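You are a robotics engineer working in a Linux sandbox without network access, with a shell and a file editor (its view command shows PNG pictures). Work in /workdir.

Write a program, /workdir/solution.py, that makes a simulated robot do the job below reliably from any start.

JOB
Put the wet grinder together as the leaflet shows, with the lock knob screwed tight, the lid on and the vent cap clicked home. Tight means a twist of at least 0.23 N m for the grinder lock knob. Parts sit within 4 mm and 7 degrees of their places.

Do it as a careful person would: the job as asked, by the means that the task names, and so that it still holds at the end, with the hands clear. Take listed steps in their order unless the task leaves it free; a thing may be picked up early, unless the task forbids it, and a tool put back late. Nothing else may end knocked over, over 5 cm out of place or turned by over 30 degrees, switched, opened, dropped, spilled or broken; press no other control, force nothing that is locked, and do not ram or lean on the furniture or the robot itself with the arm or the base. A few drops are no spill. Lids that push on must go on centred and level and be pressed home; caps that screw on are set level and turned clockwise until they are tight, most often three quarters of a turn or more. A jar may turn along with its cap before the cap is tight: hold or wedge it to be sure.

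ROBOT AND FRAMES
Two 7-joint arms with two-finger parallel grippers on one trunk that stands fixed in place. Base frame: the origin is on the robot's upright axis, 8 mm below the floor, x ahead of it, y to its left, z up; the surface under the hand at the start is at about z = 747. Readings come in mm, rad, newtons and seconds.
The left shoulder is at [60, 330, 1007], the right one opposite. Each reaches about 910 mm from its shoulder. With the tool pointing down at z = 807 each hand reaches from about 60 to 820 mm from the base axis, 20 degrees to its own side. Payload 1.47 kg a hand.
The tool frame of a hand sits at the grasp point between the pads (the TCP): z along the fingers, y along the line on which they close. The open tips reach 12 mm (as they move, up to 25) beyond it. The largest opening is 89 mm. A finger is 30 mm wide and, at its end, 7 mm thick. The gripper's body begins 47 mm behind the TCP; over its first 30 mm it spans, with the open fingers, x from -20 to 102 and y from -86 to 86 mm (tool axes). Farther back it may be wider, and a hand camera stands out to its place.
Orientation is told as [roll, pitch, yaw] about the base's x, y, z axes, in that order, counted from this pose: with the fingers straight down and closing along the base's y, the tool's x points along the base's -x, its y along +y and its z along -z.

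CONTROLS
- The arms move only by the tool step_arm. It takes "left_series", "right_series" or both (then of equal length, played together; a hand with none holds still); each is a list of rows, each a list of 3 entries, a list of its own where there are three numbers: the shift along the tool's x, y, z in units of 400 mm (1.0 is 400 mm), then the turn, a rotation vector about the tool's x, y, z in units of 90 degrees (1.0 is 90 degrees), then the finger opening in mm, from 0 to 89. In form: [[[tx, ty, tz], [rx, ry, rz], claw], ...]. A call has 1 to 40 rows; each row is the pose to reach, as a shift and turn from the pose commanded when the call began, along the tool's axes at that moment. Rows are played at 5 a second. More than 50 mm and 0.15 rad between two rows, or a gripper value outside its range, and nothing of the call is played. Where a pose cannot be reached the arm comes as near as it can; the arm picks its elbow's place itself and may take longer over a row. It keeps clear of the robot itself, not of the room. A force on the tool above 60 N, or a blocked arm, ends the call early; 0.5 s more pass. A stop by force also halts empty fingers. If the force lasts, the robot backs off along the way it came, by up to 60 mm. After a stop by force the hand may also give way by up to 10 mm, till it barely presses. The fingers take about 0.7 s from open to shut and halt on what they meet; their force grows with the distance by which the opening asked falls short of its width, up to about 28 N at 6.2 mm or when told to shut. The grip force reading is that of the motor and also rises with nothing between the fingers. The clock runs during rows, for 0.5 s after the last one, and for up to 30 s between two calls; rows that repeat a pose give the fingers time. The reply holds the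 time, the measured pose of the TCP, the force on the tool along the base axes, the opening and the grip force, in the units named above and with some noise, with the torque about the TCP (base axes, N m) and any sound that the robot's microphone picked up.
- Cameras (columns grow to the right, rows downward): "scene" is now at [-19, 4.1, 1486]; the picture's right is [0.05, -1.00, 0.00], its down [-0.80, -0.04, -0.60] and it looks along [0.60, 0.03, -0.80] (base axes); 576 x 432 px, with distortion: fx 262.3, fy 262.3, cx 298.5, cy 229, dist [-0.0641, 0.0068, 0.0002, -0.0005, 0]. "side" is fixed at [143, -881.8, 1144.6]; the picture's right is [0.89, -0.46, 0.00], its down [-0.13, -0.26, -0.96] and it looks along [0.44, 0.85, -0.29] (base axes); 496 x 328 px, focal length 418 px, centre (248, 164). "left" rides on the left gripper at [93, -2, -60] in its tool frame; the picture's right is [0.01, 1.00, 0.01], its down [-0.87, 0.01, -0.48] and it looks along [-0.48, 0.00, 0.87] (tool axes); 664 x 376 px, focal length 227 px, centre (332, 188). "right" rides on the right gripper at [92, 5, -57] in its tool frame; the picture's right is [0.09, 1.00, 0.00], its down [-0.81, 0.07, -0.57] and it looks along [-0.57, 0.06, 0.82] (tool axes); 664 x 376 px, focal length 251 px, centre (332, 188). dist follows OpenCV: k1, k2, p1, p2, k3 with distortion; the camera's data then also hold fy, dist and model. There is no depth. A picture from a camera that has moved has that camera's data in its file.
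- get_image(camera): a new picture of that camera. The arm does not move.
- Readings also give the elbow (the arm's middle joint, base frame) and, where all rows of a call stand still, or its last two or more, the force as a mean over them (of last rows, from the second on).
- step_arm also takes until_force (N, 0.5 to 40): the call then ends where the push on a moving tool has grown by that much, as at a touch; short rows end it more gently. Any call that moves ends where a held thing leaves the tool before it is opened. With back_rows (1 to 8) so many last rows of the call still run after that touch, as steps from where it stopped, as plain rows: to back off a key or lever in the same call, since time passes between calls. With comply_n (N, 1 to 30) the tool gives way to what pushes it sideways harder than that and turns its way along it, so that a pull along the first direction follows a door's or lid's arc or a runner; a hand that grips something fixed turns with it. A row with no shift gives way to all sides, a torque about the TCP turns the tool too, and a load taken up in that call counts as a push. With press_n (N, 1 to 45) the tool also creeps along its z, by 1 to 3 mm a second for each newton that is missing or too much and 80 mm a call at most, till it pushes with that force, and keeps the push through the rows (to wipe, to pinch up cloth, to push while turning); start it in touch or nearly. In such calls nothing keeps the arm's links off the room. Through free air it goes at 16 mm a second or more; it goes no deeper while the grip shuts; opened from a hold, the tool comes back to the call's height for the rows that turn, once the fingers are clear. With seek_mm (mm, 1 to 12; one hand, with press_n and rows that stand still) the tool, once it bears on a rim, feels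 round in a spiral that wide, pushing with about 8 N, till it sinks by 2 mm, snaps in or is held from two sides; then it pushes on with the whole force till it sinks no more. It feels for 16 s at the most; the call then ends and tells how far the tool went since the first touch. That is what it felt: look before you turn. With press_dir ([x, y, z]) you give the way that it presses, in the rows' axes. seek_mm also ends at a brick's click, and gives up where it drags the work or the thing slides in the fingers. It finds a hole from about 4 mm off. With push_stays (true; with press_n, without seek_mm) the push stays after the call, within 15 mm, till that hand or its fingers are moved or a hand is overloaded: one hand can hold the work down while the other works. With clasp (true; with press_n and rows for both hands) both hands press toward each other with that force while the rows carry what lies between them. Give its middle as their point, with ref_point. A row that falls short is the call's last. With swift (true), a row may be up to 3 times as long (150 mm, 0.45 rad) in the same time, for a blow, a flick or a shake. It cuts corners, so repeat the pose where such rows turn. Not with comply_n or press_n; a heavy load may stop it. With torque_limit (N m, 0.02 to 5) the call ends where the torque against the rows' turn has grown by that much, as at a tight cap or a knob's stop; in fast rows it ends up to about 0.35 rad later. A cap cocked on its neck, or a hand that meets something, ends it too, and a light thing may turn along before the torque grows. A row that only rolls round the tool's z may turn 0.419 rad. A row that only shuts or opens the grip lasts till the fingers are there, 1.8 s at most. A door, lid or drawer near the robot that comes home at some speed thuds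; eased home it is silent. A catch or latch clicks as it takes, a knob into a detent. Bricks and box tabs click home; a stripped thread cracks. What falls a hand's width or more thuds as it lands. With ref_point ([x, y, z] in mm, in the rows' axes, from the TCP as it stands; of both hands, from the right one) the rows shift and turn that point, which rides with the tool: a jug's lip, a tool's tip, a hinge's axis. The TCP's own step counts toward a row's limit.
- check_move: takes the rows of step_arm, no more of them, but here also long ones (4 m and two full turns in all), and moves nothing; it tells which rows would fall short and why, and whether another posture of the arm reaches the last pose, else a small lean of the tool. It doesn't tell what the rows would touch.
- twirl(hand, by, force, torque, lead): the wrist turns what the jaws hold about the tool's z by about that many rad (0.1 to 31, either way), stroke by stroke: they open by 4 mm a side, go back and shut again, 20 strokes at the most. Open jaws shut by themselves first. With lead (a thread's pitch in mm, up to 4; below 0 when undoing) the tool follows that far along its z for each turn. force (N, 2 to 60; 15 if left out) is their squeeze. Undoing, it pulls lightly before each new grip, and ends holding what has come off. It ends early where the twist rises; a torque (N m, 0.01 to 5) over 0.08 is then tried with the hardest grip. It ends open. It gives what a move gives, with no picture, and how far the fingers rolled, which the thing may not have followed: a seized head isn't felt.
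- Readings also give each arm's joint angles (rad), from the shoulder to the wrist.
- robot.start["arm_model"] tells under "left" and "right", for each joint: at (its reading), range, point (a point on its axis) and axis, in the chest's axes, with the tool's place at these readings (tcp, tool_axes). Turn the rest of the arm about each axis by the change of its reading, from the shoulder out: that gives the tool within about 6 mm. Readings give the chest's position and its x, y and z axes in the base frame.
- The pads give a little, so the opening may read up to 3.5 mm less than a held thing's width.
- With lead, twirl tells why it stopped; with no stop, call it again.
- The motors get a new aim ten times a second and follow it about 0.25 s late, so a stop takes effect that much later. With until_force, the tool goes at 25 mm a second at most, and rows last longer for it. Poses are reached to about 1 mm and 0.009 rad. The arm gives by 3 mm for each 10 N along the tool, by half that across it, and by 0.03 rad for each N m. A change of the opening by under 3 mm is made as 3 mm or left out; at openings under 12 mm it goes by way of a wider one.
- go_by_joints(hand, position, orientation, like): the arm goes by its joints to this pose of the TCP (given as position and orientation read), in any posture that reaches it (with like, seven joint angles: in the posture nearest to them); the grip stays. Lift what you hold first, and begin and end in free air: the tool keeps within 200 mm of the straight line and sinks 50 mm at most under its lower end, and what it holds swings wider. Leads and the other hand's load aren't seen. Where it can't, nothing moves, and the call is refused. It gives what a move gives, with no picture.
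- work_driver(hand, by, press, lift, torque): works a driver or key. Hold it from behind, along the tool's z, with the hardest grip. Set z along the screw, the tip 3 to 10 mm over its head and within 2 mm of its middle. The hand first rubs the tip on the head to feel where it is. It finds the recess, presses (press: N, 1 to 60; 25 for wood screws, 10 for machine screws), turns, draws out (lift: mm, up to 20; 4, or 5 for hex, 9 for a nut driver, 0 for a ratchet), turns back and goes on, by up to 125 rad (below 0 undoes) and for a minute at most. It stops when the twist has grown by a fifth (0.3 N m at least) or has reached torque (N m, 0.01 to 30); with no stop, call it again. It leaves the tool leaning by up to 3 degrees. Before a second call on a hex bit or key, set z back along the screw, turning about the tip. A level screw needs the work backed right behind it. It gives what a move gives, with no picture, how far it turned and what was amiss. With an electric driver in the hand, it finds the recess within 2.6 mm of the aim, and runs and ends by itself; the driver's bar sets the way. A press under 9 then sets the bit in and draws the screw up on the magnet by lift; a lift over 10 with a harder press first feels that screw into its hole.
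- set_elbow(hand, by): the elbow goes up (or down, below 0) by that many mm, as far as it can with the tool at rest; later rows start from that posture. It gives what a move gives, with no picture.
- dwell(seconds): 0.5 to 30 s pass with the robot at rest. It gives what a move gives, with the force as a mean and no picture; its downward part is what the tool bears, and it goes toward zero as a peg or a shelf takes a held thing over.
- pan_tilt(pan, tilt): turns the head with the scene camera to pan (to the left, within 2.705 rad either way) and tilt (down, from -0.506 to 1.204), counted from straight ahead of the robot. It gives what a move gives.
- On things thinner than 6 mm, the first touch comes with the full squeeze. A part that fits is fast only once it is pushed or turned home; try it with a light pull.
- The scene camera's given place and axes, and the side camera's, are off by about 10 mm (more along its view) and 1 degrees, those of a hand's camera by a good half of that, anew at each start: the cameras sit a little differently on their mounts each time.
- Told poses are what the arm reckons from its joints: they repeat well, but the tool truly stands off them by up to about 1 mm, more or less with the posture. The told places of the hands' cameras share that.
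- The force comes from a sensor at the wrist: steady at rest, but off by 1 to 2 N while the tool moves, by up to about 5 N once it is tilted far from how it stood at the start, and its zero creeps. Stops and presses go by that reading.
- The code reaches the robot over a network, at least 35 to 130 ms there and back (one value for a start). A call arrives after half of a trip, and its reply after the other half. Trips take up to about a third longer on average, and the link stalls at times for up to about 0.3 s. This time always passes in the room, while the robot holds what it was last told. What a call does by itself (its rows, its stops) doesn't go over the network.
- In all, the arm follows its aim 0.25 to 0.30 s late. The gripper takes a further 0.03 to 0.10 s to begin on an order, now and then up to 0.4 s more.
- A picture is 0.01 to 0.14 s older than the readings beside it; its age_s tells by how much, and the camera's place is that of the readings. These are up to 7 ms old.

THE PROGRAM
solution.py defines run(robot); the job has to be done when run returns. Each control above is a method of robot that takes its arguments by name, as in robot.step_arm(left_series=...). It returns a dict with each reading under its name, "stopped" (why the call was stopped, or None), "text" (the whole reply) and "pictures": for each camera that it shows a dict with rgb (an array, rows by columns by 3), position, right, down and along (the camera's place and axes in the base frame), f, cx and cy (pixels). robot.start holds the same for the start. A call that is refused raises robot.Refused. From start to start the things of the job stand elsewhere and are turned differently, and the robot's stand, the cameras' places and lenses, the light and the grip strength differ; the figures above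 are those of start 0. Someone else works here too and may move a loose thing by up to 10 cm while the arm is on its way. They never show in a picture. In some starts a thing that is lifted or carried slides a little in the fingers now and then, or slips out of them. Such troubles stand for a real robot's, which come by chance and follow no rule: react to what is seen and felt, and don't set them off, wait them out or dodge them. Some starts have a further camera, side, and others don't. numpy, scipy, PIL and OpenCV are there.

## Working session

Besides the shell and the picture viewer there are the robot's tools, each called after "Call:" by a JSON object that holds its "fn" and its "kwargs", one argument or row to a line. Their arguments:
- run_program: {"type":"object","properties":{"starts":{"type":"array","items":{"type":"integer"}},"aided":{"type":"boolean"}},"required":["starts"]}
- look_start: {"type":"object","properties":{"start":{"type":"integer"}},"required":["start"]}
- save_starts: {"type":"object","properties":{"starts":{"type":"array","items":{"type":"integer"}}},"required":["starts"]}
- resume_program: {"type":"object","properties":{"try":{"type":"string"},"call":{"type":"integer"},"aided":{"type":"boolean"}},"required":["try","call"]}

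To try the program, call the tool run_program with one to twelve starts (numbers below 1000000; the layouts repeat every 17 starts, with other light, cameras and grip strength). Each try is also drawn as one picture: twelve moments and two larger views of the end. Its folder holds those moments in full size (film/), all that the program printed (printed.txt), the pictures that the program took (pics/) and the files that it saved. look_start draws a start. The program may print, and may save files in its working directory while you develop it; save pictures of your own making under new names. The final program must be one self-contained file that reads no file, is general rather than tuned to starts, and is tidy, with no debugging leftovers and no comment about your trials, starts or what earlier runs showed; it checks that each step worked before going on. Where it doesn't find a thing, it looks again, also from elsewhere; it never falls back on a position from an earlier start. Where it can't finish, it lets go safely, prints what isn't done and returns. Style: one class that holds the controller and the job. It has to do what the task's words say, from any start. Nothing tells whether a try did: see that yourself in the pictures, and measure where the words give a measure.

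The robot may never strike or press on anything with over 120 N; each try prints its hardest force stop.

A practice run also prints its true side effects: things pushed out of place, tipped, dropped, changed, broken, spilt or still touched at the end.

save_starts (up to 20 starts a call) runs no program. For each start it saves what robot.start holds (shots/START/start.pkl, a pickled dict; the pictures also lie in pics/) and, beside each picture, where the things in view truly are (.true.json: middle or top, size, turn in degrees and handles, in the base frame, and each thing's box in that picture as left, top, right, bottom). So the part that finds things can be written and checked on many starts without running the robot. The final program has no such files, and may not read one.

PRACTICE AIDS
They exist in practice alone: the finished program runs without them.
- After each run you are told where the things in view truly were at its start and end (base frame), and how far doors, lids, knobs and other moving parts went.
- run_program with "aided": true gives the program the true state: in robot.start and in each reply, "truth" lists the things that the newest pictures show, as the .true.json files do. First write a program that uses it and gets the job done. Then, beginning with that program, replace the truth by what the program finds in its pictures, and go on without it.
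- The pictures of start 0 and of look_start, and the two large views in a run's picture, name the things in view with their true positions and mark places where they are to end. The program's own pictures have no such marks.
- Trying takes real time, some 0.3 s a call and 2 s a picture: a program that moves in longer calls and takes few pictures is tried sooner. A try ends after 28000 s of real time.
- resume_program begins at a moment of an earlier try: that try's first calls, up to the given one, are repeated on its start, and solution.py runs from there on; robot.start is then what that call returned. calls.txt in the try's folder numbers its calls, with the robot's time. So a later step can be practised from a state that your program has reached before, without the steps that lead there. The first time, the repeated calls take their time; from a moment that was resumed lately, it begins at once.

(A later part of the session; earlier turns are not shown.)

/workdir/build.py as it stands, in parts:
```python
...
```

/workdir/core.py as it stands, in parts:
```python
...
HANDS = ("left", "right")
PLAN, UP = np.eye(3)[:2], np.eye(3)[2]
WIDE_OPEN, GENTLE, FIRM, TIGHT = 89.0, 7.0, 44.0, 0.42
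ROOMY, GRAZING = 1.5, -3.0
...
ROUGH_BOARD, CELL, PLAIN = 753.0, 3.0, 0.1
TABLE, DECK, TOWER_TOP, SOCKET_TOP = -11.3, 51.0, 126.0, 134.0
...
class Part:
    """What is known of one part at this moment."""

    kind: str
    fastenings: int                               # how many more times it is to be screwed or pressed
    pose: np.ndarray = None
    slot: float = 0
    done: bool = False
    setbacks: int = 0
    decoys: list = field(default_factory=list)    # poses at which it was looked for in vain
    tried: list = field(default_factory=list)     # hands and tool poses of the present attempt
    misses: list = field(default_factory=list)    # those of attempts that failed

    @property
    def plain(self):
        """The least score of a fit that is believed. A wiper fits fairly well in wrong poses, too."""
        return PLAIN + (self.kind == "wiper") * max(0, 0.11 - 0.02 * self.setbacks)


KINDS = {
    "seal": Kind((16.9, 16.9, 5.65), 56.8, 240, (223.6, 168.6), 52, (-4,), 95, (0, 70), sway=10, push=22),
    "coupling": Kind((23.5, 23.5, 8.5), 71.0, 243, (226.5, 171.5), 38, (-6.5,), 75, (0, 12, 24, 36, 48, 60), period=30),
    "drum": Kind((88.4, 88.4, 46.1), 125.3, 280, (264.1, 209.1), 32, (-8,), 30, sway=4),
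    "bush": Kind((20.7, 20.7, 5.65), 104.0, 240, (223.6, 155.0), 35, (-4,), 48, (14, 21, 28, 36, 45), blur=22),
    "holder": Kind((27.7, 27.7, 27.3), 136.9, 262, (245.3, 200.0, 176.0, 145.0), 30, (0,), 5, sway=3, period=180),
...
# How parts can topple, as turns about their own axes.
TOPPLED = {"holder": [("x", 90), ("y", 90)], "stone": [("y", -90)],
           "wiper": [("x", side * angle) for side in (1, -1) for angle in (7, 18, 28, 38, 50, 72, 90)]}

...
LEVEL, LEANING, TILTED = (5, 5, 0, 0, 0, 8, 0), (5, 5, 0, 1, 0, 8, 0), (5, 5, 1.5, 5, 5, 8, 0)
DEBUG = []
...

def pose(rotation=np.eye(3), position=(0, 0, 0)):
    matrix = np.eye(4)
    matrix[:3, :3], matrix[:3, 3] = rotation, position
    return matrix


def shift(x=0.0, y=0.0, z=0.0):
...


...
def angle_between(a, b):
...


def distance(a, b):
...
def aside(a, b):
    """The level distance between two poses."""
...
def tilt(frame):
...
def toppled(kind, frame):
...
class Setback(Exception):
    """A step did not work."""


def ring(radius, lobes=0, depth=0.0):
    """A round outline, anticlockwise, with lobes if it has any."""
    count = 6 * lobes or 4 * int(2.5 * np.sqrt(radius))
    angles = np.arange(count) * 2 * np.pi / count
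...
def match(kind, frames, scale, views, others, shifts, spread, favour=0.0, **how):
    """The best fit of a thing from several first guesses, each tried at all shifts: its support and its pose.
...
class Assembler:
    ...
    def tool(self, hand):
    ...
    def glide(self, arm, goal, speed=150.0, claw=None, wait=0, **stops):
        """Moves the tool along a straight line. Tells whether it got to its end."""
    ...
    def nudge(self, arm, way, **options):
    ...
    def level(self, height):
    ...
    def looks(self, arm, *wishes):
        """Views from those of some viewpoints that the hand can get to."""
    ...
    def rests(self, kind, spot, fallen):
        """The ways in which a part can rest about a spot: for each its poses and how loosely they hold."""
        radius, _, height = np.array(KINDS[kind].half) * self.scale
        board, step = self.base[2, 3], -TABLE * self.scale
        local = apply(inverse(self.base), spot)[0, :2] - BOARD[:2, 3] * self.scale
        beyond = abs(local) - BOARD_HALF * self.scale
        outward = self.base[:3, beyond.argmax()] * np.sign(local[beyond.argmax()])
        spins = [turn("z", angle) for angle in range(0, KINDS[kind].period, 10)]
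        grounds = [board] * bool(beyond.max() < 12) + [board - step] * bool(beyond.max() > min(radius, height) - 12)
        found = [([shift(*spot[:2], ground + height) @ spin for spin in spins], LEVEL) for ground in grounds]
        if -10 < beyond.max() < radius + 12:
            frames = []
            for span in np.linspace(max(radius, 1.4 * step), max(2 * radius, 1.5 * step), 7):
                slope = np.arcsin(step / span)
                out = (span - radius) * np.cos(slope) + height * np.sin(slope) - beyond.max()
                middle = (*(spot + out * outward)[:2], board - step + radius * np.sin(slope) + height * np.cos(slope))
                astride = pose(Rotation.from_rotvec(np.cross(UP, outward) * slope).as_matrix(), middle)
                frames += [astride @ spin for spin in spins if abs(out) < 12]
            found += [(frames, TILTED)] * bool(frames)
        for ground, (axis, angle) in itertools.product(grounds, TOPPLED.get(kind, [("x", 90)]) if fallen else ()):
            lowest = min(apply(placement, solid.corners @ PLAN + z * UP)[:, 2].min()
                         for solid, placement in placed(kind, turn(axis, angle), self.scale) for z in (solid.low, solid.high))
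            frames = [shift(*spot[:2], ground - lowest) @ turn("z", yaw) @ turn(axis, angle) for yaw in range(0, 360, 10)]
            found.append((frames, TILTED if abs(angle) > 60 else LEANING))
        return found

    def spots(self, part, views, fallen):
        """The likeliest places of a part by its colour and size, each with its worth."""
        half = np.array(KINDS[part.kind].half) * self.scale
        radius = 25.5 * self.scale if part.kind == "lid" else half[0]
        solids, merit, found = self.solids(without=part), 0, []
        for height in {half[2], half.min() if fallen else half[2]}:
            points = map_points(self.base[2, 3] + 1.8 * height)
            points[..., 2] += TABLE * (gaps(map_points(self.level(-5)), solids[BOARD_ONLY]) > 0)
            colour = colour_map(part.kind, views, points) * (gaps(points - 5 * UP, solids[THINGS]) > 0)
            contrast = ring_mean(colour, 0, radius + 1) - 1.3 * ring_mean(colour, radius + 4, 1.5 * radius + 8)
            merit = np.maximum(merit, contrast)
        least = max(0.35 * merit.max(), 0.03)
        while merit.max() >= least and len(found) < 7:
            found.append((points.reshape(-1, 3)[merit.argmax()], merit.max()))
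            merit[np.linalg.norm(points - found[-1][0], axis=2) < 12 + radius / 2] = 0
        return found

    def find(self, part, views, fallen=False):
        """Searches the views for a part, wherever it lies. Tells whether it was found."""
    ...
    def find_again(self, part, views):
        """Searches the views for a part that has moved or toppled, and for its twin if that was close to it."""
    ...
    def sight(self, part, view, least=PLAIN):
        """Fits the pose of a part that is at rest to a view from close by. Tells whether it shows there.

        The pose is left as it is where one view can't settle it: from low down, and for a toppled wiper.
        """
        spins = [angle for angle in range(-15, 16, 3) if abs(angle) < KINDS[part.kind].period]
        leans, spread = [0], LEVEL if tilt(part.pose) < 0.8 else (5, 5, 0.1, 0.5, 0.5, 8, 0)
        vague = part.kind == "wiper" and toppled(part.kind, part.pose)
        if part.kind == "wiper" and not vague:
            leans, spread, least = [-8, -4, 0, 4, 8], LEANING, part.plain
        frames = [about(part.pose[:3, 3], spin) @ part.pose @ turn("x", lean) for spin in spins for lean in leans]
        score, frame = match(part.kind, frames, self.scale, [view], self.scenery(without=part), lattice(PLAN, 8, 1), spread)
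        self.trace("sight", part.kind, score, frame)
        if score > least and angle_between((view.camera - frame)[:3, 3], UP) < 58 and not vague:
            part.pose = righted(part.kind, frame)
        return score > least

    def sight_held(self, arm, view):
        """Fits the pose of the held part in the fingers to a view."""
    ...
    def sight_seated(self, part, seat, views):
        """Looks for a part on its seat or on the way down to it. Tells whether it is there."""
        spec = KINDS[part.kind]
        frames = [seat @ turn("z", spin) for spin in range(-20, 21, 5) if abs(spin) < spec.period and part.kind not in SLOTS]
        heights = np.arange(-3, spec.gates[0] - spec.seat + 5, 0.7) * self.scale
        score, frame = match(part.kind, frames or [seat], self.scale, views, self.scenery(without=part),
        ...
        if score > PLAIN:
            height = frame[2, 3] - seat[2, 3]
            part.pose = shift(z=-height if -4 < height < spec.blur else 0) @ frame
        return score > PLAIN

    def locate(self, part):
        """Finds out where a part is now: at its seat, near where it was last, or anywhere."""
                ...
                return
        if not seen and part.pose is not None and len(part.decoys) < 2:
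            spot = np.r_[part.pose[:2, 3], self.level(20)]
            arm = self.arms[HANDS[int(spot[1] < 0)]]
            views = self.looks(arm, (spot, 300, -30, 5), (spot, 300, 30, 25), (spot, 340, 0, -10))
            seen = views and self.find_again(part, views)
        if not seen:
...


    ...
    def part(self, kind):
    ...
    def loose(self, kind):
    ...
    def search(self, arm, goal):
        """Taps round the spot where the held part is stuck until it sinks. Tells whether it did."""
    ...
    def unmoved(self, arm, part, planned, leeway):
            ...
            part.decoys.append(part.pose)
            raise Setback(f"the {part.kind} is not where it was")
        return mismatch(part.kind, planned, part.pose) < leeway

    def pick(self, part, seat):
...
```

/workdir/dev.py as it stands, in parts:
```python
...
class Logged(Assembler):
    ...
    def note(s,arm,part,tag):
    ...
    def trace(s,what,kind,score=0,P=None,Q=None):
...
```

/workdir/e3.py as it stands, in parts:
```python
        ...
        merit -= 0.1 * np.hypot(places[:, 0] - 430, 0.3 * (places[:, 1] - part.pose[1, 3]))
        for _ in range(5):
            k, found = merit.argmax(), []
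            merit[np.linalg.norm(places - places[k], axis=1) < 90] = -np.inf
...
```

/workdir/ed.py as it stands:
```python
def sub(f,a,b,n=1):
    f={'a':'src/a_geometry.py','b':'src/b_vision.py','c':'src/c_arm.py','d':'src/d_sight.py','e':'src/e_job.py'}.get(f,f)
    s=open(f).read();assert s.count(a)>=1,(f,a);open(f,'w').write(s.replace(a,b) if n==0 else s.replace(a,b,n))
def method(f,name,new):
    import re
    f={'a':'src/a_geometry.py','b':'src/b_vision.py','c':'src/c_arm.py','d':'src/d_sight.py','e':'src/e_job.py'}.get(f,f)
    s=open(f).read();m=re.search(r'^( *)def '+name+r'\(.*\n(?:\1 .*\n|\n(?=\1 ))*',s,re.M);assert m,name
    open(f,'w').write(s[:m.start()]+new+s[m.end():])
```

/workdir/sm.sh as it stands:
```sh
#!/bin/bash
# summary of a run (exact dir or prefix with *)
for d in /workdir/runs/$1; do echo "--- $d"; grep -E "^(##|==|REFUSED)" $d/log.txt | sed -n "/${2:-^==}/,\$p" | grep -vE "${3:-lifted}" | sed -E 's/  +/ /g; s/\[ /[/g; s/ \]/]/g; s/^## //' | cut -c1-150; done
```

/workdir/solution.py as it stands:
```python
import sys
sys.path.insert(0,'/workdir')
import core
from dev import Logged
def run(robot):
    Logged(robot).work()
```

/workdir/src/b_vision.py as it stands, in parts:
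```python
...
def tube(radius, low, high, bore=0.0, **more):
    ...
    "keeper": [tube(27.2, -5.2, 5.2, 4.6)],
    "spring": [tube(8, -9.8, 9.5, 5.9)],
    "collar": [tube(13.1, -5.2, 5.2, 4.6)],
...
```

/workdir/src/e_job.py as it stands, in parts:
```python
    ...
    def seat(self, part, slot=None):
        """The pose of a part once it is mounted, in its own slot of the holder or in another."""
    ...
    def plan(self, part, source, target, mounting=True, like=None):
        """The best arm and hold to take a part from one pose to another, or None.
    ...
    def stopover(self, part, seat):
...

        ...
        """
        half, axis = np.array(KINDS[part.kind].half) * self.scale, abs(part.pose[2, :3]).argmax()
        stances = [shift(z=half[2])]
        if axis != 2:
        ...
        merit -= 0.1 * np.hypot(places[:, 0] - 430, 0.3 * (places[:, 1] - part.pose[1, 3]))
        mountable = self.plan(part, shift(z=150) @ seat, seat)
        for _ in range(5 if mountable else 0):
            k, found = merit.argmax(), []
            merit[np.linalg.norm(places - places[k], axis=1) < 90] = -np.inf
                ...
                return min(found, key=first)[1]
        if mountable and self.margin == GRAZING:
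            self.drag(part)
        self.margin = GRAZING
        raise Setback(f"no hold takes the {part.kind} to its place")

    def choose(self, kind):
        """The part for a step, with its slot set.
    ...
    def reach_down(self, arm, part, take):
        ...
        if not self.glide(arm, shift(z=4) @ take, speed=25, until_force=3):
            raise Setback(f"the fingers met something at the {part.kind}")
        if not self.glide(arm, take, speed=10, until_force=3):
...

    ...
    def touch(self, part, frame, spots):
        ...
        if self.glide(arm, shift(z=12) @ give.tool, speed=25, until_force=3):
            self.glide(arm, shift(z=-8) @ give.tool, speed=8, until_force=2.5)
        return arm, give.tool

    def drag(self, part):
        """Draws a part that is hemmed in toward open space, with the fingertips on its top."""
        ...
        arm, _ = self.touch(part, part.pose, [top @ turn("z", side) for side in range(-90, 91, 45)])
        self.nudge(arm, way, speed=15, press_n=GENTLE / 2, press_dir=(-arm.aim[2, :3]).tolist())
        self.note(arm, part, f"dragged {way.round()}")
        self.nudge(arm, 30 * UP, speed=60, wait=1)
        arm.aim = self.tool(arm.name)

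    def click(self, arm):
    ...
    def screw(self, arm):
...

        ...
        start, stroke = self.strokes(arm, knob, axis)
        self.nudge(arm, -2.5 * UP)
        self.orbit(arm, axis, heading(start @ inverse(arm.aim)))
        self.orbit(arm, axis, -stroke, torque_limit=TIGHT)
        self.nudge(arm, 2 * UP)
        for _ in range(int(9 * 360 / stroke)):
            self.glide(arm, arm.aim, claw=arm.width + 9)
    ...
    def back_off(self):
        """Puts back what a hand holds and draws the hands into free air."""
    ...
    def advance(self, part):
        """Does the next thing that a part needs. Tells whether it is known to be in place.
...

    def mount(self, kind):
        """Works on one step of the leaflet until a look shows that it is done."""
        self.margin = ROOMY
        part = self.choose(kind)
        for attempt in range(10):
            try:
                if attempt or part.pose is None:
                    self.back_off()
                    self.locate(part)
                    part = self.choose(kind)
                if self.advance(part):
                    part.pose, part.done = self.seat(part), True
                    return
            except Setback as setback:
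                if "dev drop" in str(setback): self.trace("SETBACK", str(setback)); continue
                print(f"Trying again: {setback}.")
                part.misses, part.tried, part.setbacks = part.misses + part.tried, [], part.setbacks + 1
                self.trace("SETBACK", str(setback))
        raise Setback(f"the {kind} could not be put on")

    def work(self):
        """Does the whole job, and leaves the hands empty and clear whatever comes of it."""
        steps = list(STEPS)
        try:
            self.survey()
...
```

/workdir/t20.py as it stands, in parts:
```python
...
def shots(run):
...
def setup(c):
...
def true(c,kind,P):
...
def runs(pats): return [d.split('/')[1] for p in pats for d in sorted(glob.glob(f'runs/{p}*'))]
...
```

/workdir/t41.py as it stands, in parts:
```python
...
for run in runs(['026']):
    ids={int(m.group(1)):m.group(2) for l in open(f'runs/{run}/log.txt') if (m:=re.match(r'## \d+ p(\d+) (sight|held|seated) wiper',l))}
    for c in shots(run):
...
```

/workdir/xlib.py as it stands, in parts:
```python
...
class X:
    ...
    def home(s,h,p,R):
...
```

View /workdir/v/a.png

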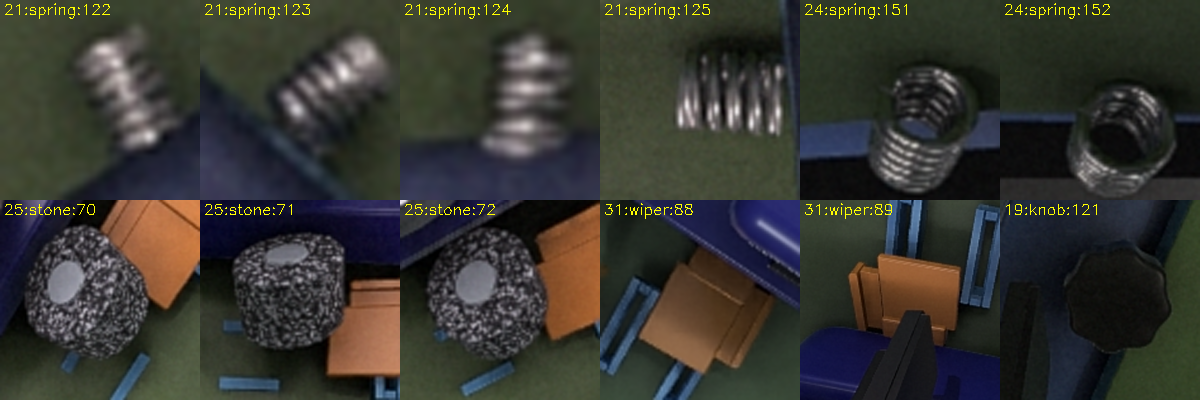

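```bash
cd /workdir && python - <<'E'
from ed import *
sub('a','''TOPPLED = {"holder": [("x", 90), ("y", 90)], "stone": [("y", -90)],
''','''TOPPLED = {"holder": [("x", 90), ("y", 90)], "stone": [("y", -90), ("y", 57)], "spring": [("x", 90)],
''')
sub('a','''    pose: np.ndarray = None
    slot''','''    pose: np.ndarray = None
    home: np.ndarray = None                       # where it was before it went missing
    slot''')
sub('d','''TOPPLED.get(kind, [("x", 90)]) if fallen else ()):''','''TOPPLED.get(kind, ()) if fallen else ()):''')
sub('d','''TILTED if abs(angle) > 60 else LEANING''','''TILTED if abs(angle) > 55 else LEANING''')
sub('d','''        least = max(0.35 * merit.max(), 0.03)
''','''        if part.home is not None:
            merit *= np.interp(np.linalg.norm(points[..., :2] - part.home[:2], axis=2), (115, 220), (1, 0.25))
        least = max(0.35 * merit.max(), 0.03)
''')
sub('d','''        if not seen and part.pose is not None and len(part.decoys) < 2:
            spot = np.r_[part.pose[:2, 3], self.level(20)]
            arm = self.arms[HANDS[int(spot[1] < 0)]]
            views = self.looks(arm, (spot, 300, -30, 5), (spot, 300, 30, 25), (spot, 340, 0, -10))
''','''        if part.home is None and part.pose is not None:
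            part.home = np.r_[part.pose[:2, 3], self.level(20)]
        if not seen and part.pose is not None and len(part.decoys) < 2:
            arm = self.arms[HANDS[int(part.home[1] < 0)]]
            views = self.looks(arm, (part.home, 300, -30, 5), (part.home, 300, 30, 25), (part.home, 340, 0, -10))
''')
sub('e','''            raise Setback(f"the {part.kind} is not where it was")
''','''            raise Setback(f"the {part.kind} is not where it was")
        part.home, part.decoys = None, []
''')
E
python build.py; cat > t50.py <<'E'
# offline re-finds: t50.py kindregex runprefix...
from t20 import *
import core,time
def job(a):
    run,k,n=a;S=[c for c in shots(run) if n-2<=c['i']<=n]
    if S[-1]['state']['time_s']-S[0]['state']['time_s']>20: return None
    V=[setup(c) for c in S];A=V[-1][0];views=[v[2] for v in V]
    c=S[-1];L=[p for p in A.loose(k) if p.pose is not None]
    if not L: return None
    aim=np.array(c['position'])+340*np.array(c['along']);p=min(L,key=lambda p:-p.setbacks)
    t=true(c,k,p.pose)
    if not t or np.linalg.norm(t['centre'][:2]-p.pose[:2,3])>150 or np.linalg.norm(aim[:2]-p.pose[:2,3])>140: return None
    p.home=p.pose[:3,3].copy();d=np.linalg.norm(t['centre'][:2]-p.home[:2]);core.DEBUG.clear();t0=time.time()
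    ok=A.find_again(p,views);t=true(c,k,p.pose);e=p.pose[:3,3]-t['centre']
    sc=[x[2] for x in core.DEBUG if distance(x[3],p.pose)<6];oth=[x[2]*x[1]**1.5 for x in core.DEBUG if distance(x[3],p.pose)>40];me=[x[2]*x[1]**1.5 for x in core.DEBUG if distance(x[3],p.pose)<6]
    ti=angle_between(p.pose[:3,0],-UP) if k=='stone' else tilt(p.pose)
    bad=not ok or np.linalg.norm(e)>3.2 or min(abs(ti-t['tilt']),abs(180-ti-t['tilt']))>8 or max(oth+[0])>.5*max(me+[0])
    return bad,f"{run} {n} {k} {ok} d{d:.0f} s{max(sc+[0]):.2f} rival {max(oth+[0])/max(me+[1e-6]):.2f} err {e.round(1)} t {ti:.0f}/{t['tilt']} {time.time()-t0:.0f}s"
J=[]
for run in runs(sys.argv[2:]):
    for l in open(f'runs/{run}/log.txt'):
        m=re.match(r'## (\d+) p(\d+) find.*\] (\w+) ',l[:l.find(' [',l.find(']'))+1]) if ' find' in l else None
        if m and int(m[1])>48 and re.search(sys.argv[1],m[3]) and (run,m[3],int(m[2])) not in J: J.append((run,m[3],int(m[2])))
from multiprocessing import Pool
n=0
for r in Pool(2).imap(job,J):
    if r:
        n+=1
        if r[0] or len(J)<30: print(r[1],flush=True)
print(n,'of',len(J))
E
OMP_NUM_THREADS=1 timeout 570 python t50.py 'spring|lid|stone|knob' 032 028
```

```text
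032_start19 124 knob True d89 s0.15 rival 1.32 err [-18.6 526.5 740.6] t 0/180 1s
032_start21 124 spring True d21 s0.17 rival 0.01 err [ 2.6 -5.8  0.6] t 96/90 1s
032_start21 128 spring True d6 s0.14 rival 0.01 err [ 2.8 -6.   1.4] t 90/90 1s
032_start24 64 stone True d0 s0.19 rival 0.00 err [-2.5 -0.6  2.7] t 90/90 2s
032_start24 135 spring True d26 s0.14 rival 0.00 err [-2.5 -3.5  2.9] t 93/90 1s
53 of 77
```

```bash
cd /workdir && cat > t51.py <<'E'
# offline sight/held/seated for one kind: t51.py kind runs...
from t20 import *
k=sys.argv[1]
def job(run):
    out=[]
    for c in shots(run):
        if c['tag']!=k: continue
        A,arm,v=setup(c);L=[p for p in A.loose(k) if p.pose is not None]
        if arm.held: p=arm.held;A.sight_held(arm,v);w='held'
        elif not L: continue
        else:
            p=min(L,key=lambda p:distance(p.pose,v.tool))
            if aside(p.pose,A.seat(p))<20: A.sight_seated(p,A.seat(p),[v]);w='seated'
            elif distance(p.pose,v.tool)<110: A.sight(p,v);w='sight'
            else: continue
        s,P,_=A.last;t=true(c,k,P)
        if t and np.linalg.norm(P[:3,3]-t['centre'])<20: out.append((w,s,*(P[:3,3]-t['centre'])))
    return out
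from multiprocessing import Pool
R_=[x for r in Pool(2).map(job,runs(sys.argv[2:])) for x in r]
for w in ('sight','held','seated'):
    X=np.array([x[1:] for x in R_ if x[0]==w])
    if len(X): print(w,len(X),'score',np.percentile(X[:,0],[0,10,50]).round(2),'xy',np.percentile(np.hypot(X[:,1],X[:,2]),[50,90,100]).round(1),'z',np.percentile(X[:,3],[0,10,50,90,100]).round(1))
E
export OMP_NUM_THREADS=1; timeout 250 python t51.py spring 028 032; python - <<'E'
from ed import *
sub('b','"spring": [tube(8, -9.8, 9.5, 5.9)],','"spring": [tube(8, low, low + 3.8, 5.9) for low in np.linspace(-9.8, 5.7, 5)],')
E
python build.py;  timeout 250 python t51.py spring 028 032; timeout 200 python t50.py spring 032; sed -n '/^def hidden/,/^def make_view/p' src/b_vision.py
```

```text
sight 47 score [0.08 0.23 0.31] xy [ 0.9  2.  10. ] z [-2.3 -1.   0.7  1.7  4.4]
held 15 score [0.11 0.16 0.21] xy [1.  1.6 1.7] z [-1.8 -1.5  0.3  1.4  1.6]
seated 15 score [0.19 0.24 0.34] xy [0.9 1.4 2.1] z [-0.9 -0.2  1.   2.3  3. ]
sight 47 score [0.06 0.19 0.27] xy [2.8 4.9 9.7] z [-2.3 -1.   0.7  1.7  4.3]
held 15 score [0.1  0.1  0.16] xy [2.  3.8 4.5] z [-2.  -1.1  0.4  2.6 14.2]
seated 15 score [0.1  0.17 0.2 ] xy [0.9 1.4 2. ] z [-0.7 -0.2  1.   2.3  3.3]
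032_start17 109 spring True d0 s0.29 rival 0.03 err [ 0.   0.1 -0.1] t 0/0 2s
032_start19 106 spring True d0 s0.31 rival 0.11 err [-1.3 -0.5  1. ] t 0/0 2s
032_start21 124 spring True d21 s0.17 rival 0.22 err [ 1.3  3.3 -2.5] t 94/90 2s
032_start21 128 spring True d6 s0.11 rival 0.30 err [ 0.7 -0.9 -0.9] t 91/90 2s
032_start22 108 spring True d11 s0.23 rival 0.05 err [2.3 2.6 1.2] t 0/0 2s
032_start24 135 spring True d26 s0.13 rival 0.00 err [-2.9  0.5  0.1] t 91/90 1s
032_start26 113 spring True d1 s0.30 rival 0.00 err [ 0.6 -0.4  0.7] t 0/0 1s
032_start32 124 spring True d1 s0.37 rival 0.00 err [0.6 0.9 1.7] t 0/0 1s
8 of 17
def hidden(points, eye, solids):
    """Which points the placed solids hide from an eye."""
    result, middle = np.zeros(len(points), bool), points.mean(0)
    spread, sight = np.linalg.norm(points - middle, axis=1).max(), unit(eye - middle)
    for solid, placement in solids:
        centre = apply(placement, UP * (solid.low + solid.high) / 2)[0] - middle
        if np.linalg.norm(centre - max(centre @ sight, 0) * sight) > 1.1 * solid.size + spread:
            continue
        local = np.linalg.inv(placement)
        start = apply(local, points)
        ray = apply(local, eye) - start + 1e-9
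        enter, leave = np.sort(np.clip(((solid.low, solid.high) - start[:, 2:]) / ray[:, 2:], 0, 1)).T
        some = np.flatnonzero((leave > enter) & ~result)
        offset, ray = solid.corners - start[some, None, :2], ray[some, None]
        side, slope = cross2(ray, offset), cross2(ray, solid.after)
        met = np.where((side > 0) != (side + slope > 0), cross2(offset, solid.after) / (slope + 1e-12), np.inf)
        earlier = (met < enter[some, None]).sum(1)
        result[some] = (earlier % 2 == 1) | ((met < leave[some, None]).sum(1) > earlier)
    return result


def edges(solids, eye, others):
    """Points on the edges of placed solids that an eye sees, and the edges' directions."""
    points, directions = [], []
    for solid, placement in solids:
        if not solid.sharp:
            continue
        toward = apply(np.linalg.inv(placement), eye)[:, :2] - solid.corners
        grazed = (cross2(solid.before, toward) * cross2(solid.after, toward) > 0) & (cross2(solid.after, solid.before) > 0)
        posts = (solid.corners - 0.03 * unit(unit(solid.before) + unit(solid.after)))[grazed]
        rim = solid.rim + 0.03 * solid.along[:, ::-1] * (1, -1)
        local = [np.c_[rim, np.full(len(rim), z)] for z in (solid.low, solid.high)]
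        local.append(np.c_[np.repeat(posts, len(solid.heights), 0), np.tile(solid.heights, len(posts))])
        level = np.c_[solid.along, np.zeros(len(rim))]
        points.append(apply(placement, np.vstack(local)))
        directions.append(np.vstack([level, level, np.tile(UP, (len(local[2]), 1))]) @ placement[:3, :3].T)
    points, directions = np.vstack(points), unit(np.vstack(directions))
    sight = unit(eye - points)
    seen = ~hidden(points + 0.3 * sight, eye, solids + others) & (abs((sight * directions).sum(1)) < 0.97)
    return points[seen], directions[seen]


def make_view(shot, hand, tool, opening):
```

```bash
cd /workdir && python - <<'E'
from ed import *
sub('b','"spring": [tube(8, low, low + 3.8, 5.9) for low in np.linspace(-9.8, 5.7, 5)],','"spring": [tube(8, -9.8, 9.5, 5.9)],')
sub('d','''        vague = part.kind == "wiper" and toppled(part.kind, part.pose)
        if part.kind == "wiper" and not vague:
''','''        vague = part.kind in ("wiper", "spring") and toppled(part.kind, part.pose)
        if vague:
            least = 0.6 * PLAIN
        elif part.kind == "wiper":
''')
sub('d','and for a toppled wiper.','and for a toppled wiper or spring.')
sub('d','-4 < height < spec.blur','-6 < height < spec.blur')
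sub('a','''    """A step did not work."""
''','''    """A step did not work."""


class Hemmed(Setback):
    """The fingers can't get round a part."""
''')
sub('e','''        mountable = self.plan(part, shift(z=150) @ seat, seat)
        for _ in range(5 if mountable else 0):
''','''        for _ in range(5):
''')
sub('e','''        half, axis = np.array(KINDS[part.kind].half) * self.scale, abs(part.pose[2, :3]).argmax()
''','''        if not self.plan(part, shift(z=150) @ seat, seat):
            self.margin = GRAZING
            raise Setback(f"no hand gets the {part.kind} to its place")
        half, axis = np.array(KINDS[part.kind].half) * self.scale, abs(part.pose[2, :3]).argmax()
''')
sub('e','''        if mountable and self.margin == GRAZING:
            self.drag(part)
        self.margin = GRAZING
        raise Setback(f"no hold takes the {part.kind} to its place")
''','''        self.margin = GRAZING
        raise Hemmed(f"there is no hold on the {part.kind}")
''')
sub('e','raise Setback(f"the fingers met something at','raise Hemmed(f"the fingers met something at')
sub('e','''            self.glide(arm, shift(z=-8) @ give.tool, speed=8, until_force=2.5)
        return arm, give.tool''','''            self.glide(arm, shift(z=-14) @ give.tool, speed=8, until_force=2.5)
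        return arm, give.tool''')
sub('e','''        self.nudge(arm, way, speed=15, press_n=GENTLE / 2, press_dir=(-arm.aim[2, :3]).tolist())
        self.note(arm, part, f"dragged {way.round()}")
        self.nudge(arm, 30 * UP, speed=60, wait=1)
        arm.aim = self.tool(arm.name)
''','''        self.nudge(arm, -2.5 * UP)
        self.nudge(arm, way - UP, speed=15, until_force=GENTLE)
        self.note(arm, part, f"dragged {way.round()}")
        self.nudge(arm, 30 * UP, speed=60)
''')
method('e','mount','''    def mount(self, kind):
        """Works on one step of the leaflet until a look shows that it is done."""
        self.margin, hemmed = ROOMY, 0
        part = self.choose(kind)
        for attempt in range(14):
            try:
                if attempt or part.pose is None:
                    self.back_off()
                    self.locate(part)
                    part = self.choose(kind)
                if hemmed == 3:
                    hemmed = 1
                    self.drag(part)
                elif self.advance(part):
                    part.pose, part.done = self.seat(part), True
                    return
            except Setback as setback:
                if "dev drop" in str(setback): self.trace("SETBACK", str(setback)); continue
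                print(f"Trying again: {setback}.")
                part.misses, part.tried, part.setbacks = part.misses + part.tried, [], part.setbacks + 1
                hemmed += isinstance(setback, Hemmed) and part.pose[2, 3] < self.level(DECK)
                self.trace("SETBACK", str(setback))
        raise Setback(f"the {kind} could not be put on")
''')
E
python build.py; X='lifted|base base|hover|sight holder|lowered True'; for s in 21 24 32; do ./sm.sh 032_start$s '== .* wiper' "$X" | sed '/== .* keeper/,$d' | sed -E 's/next\[[^]]*\] //; s/ wiper / /; s/ p[0-9]+ / /' | grep -B3 -A1 -E "missed|no hold" | head -24; done
```

```text
534 STOPOVER 62 [476.1 -82.4 781.3] az -34 lean 26 roll -8 onward False
539 sight 0.19 [-143.6 -81. 16.7] t 82.5 err [-0.3 -1.9 0.] tilt 103 yaw -40.7 149.0
542 sight 0.17 [-142. -80.2 16.6] t 82.3 err [1.3 -1. -0.] tilt 103 yaw -32.8 149.0
545 SETBACK the fingers missed the wiper
556 find w0.58 0.33 [-144. -83.2 17.9] t 79.2 err [-0.4 -4.1 1.3] tilt 103 yaw 148.3 149.0
562 sight 0.16 [-146.4 -87.8 17.9] t 79.3 err [-2.4 -8.9 1.2] tilt 103 yaw 137.7 149.0
565 sight 0.24 [-142.1 -75. 17.9] t 78.1 err [0.6 4.3 1.3] tilt 103 yaw 147.3 149.0
568 SETBACK the fingers missed the wiper
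580 find w0.61 0.34 [-129.9 -62.4 12.2] t 78.4 err [7.7 16. -4.4] tilt 104 yaw 68.7 158.0
580 SETBACK no hold takes the to its place
589 find w0.61 0.38 [-129.7 -62.1 11.4] t 78.7 err [7.9 16.2 -5.3] tilt 104 yaw 67.8 158.0
595 dragged [-39. 7. 0.] [-129.7 -62.1 11.4] err [8.9 11.2 -3.3] tilt 103 yaw 162.0
596 SETBACK no hold takes the to its place
606 find w0.64 0.38 [-139. -72.5 13.4] t 98.8 err [0.6 0. -1.2] tilt 103 yaw -17.7 162.0
588 SETBACK dev drop wiper
599 find w0.62 0.31 [-153.8 -80.5 31.6] t 0.0 err [0.9 3.4 1.3] tilt 7 yaw -11.1 169.0
599 find w0.49 0.3 [-154.4 -97.9 5.] t 91.3 err [2.8 8.8 -23.4] tilt 29 yaw 79.4 169.0
599 SETBACK no hold takes the to its place
608 find w0.61 0.34 [-153.9 -80.3 31.6] t 0.0 err [0.9 3.6 1.3] tilt 7 yaw -11.0 169.0
--
647 sight 0.45 [-156. -81. 31.6] t 3.7 err [-0.3 1.8 1.3] tilt 7 yaw -10.9 169.0
653 SETBACK dev drop wiper
665 find w0.63 0.4 [-149.8 -116.8 15.3] t 86.1 err [0.7 -0.2 -0.7] tilt 86 yaw -13.1 167.0
665 SETBACK no hold takes the to its place
674 find w0.61 0.38 [-150.1 -116.7 14.7] t 87.6 err [0.4 -0.1 -1.3] tilt 86 yaw -12.9 167.0
475 SETBACK the is not where it was
485 find w0.37 0.42 [-136.3 -191.7 5.] t 90.8 err [0.2 0.3 0.2] tilt 90 yaw 1.6 -178.0
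485 find w0.28 0.4 [-149.1 -124.6 14.3] t 90.4 err [0.9 0.1 -0.4] tilt 90 yaw -8.1 172.0
485 SETBACK no hold takes the to its place
494 find w0.36 0.43 [-136. -191.8 5.] t 90.6 err [0.5 0.2 0.3] tilt 90 yaw 1.6 -178.0
--
536 held 0.34 [51. -31.2 248.2] t 0.4 moved [0. 0.2 -0.5] err [-0.9 1. 0.6] tilt 1 yaw 176.6 -4.0
550 seated 0.31 [48.2 5.6 129.3] t 0.2 moved [-0. -0.2 -3.3] err [-0.6 3. -2.4] tilt 2 yaw 176.0 -2.0
== 550 sim 1023.9 real 2859 calls 1201
550 SETBACK no hold takes the to its place
559 find w0.36 0.39 [-149.1 -127.3 14.] t 90.3 err [1. 0.2 -0.7] tilt 90 yaw -8.0 172.0
```

```bash
cd /workdir && ls && wc -l src/* && cat build.py && cat opts.txt
```

```text
__pycache__
ba.py
build.py
core.py
dev.py
dev_old.py
e1.py
e2.py
e3.py
e4.py
e5.py
e6.py
e7.py
ed.py
fake.py
final.py
geo.py
k2.py
kin.py
lg.sh
mont.py
noscrew.txt
o1.txt
off.py
opts.txt
ov.py
ov2.py
pics
rect.py
runs
shots
sl.py
sm.sh
solution.py
src
st.py
start0
sv.py
t1.py
t10.py
t11.py
t12.py
t13.py
t14.py
t15.py
t16.py
t2.py
t20.py
t21.py
t22.py
t23.py
t24.py
t25.py
t26.py
t27.py
t28.py
t29.py
t3.py
t30.py
t31.py
t32.py
t33.py
t34.py
t35.py
t36.py
t37.py
t38.py
t39.py
t4.py
t40.py
t41.py
t42.py
t43.py
t44.py
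t45.py
t46.py
t47.py
t48.py
t49.py
t5.py
t50.py
t51.py
t6.py
t7.py
t8.py
t9.py
tmp.pkl
tplan.py
tr.py
truthlib.py
v
vlib.py
xlib.py
  372 src/a_geometry.py
  389 src/b_vision.py
  275 src/c_arm.py
  240 src/d_sight.py
  509 src/e_job.py
 1785 total
import glob,re,sys
s=''.join(open(f).read() for f in sorted(glob.glob('/workdir/src/*.py')))
open('/workdir/core.py','w').write(s)
clean=''.join(l for l in s.splitlines(True) if not re.search(r'self\.note\(|self\.trace\(|DEBUG',l))
open('/workdir/final.py','w').write(clean)
mode=sys.argv[1] if len(sys.argv)>1 else None
head="import sys\nsys.path.insert(0,'/workdir')\nimport core\nfrom dev import Logged\ndef run(robot):\n"
if mode=='final': open('/workdir/solution.py','w').write(clean)
if mode=='dev': open('/workdir/solution.py','w').write(head+(f"    core.STEPS=core.STEPS[:{sys.argv[2]}]\n" if len(sys.argv)>2 else '')+"    Logged(robot).work()\n")
if mode=='resume': open('/workdir/solution.py','w').write(head+(f"    core.STEPS=core.STEPS[:{sys.argv[4]}]\n" if len(sys.argv)>4 else '')+f"    Logged(robot).resume({sys.argv[2]!r},{sys.argv[3]}).work()\n")
if mode=='multi': open('/workdir/solution.py','w').write(head+f"    import dev\n    run,n,steps={sys.argv[2]}[dev.START]\n    core.STEPS=core.STEPS[:steps]\n    Logged(robot).resume(run,n).work()\n")
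dict(noscrew=1,most=5,drop=set(STEPS))
```

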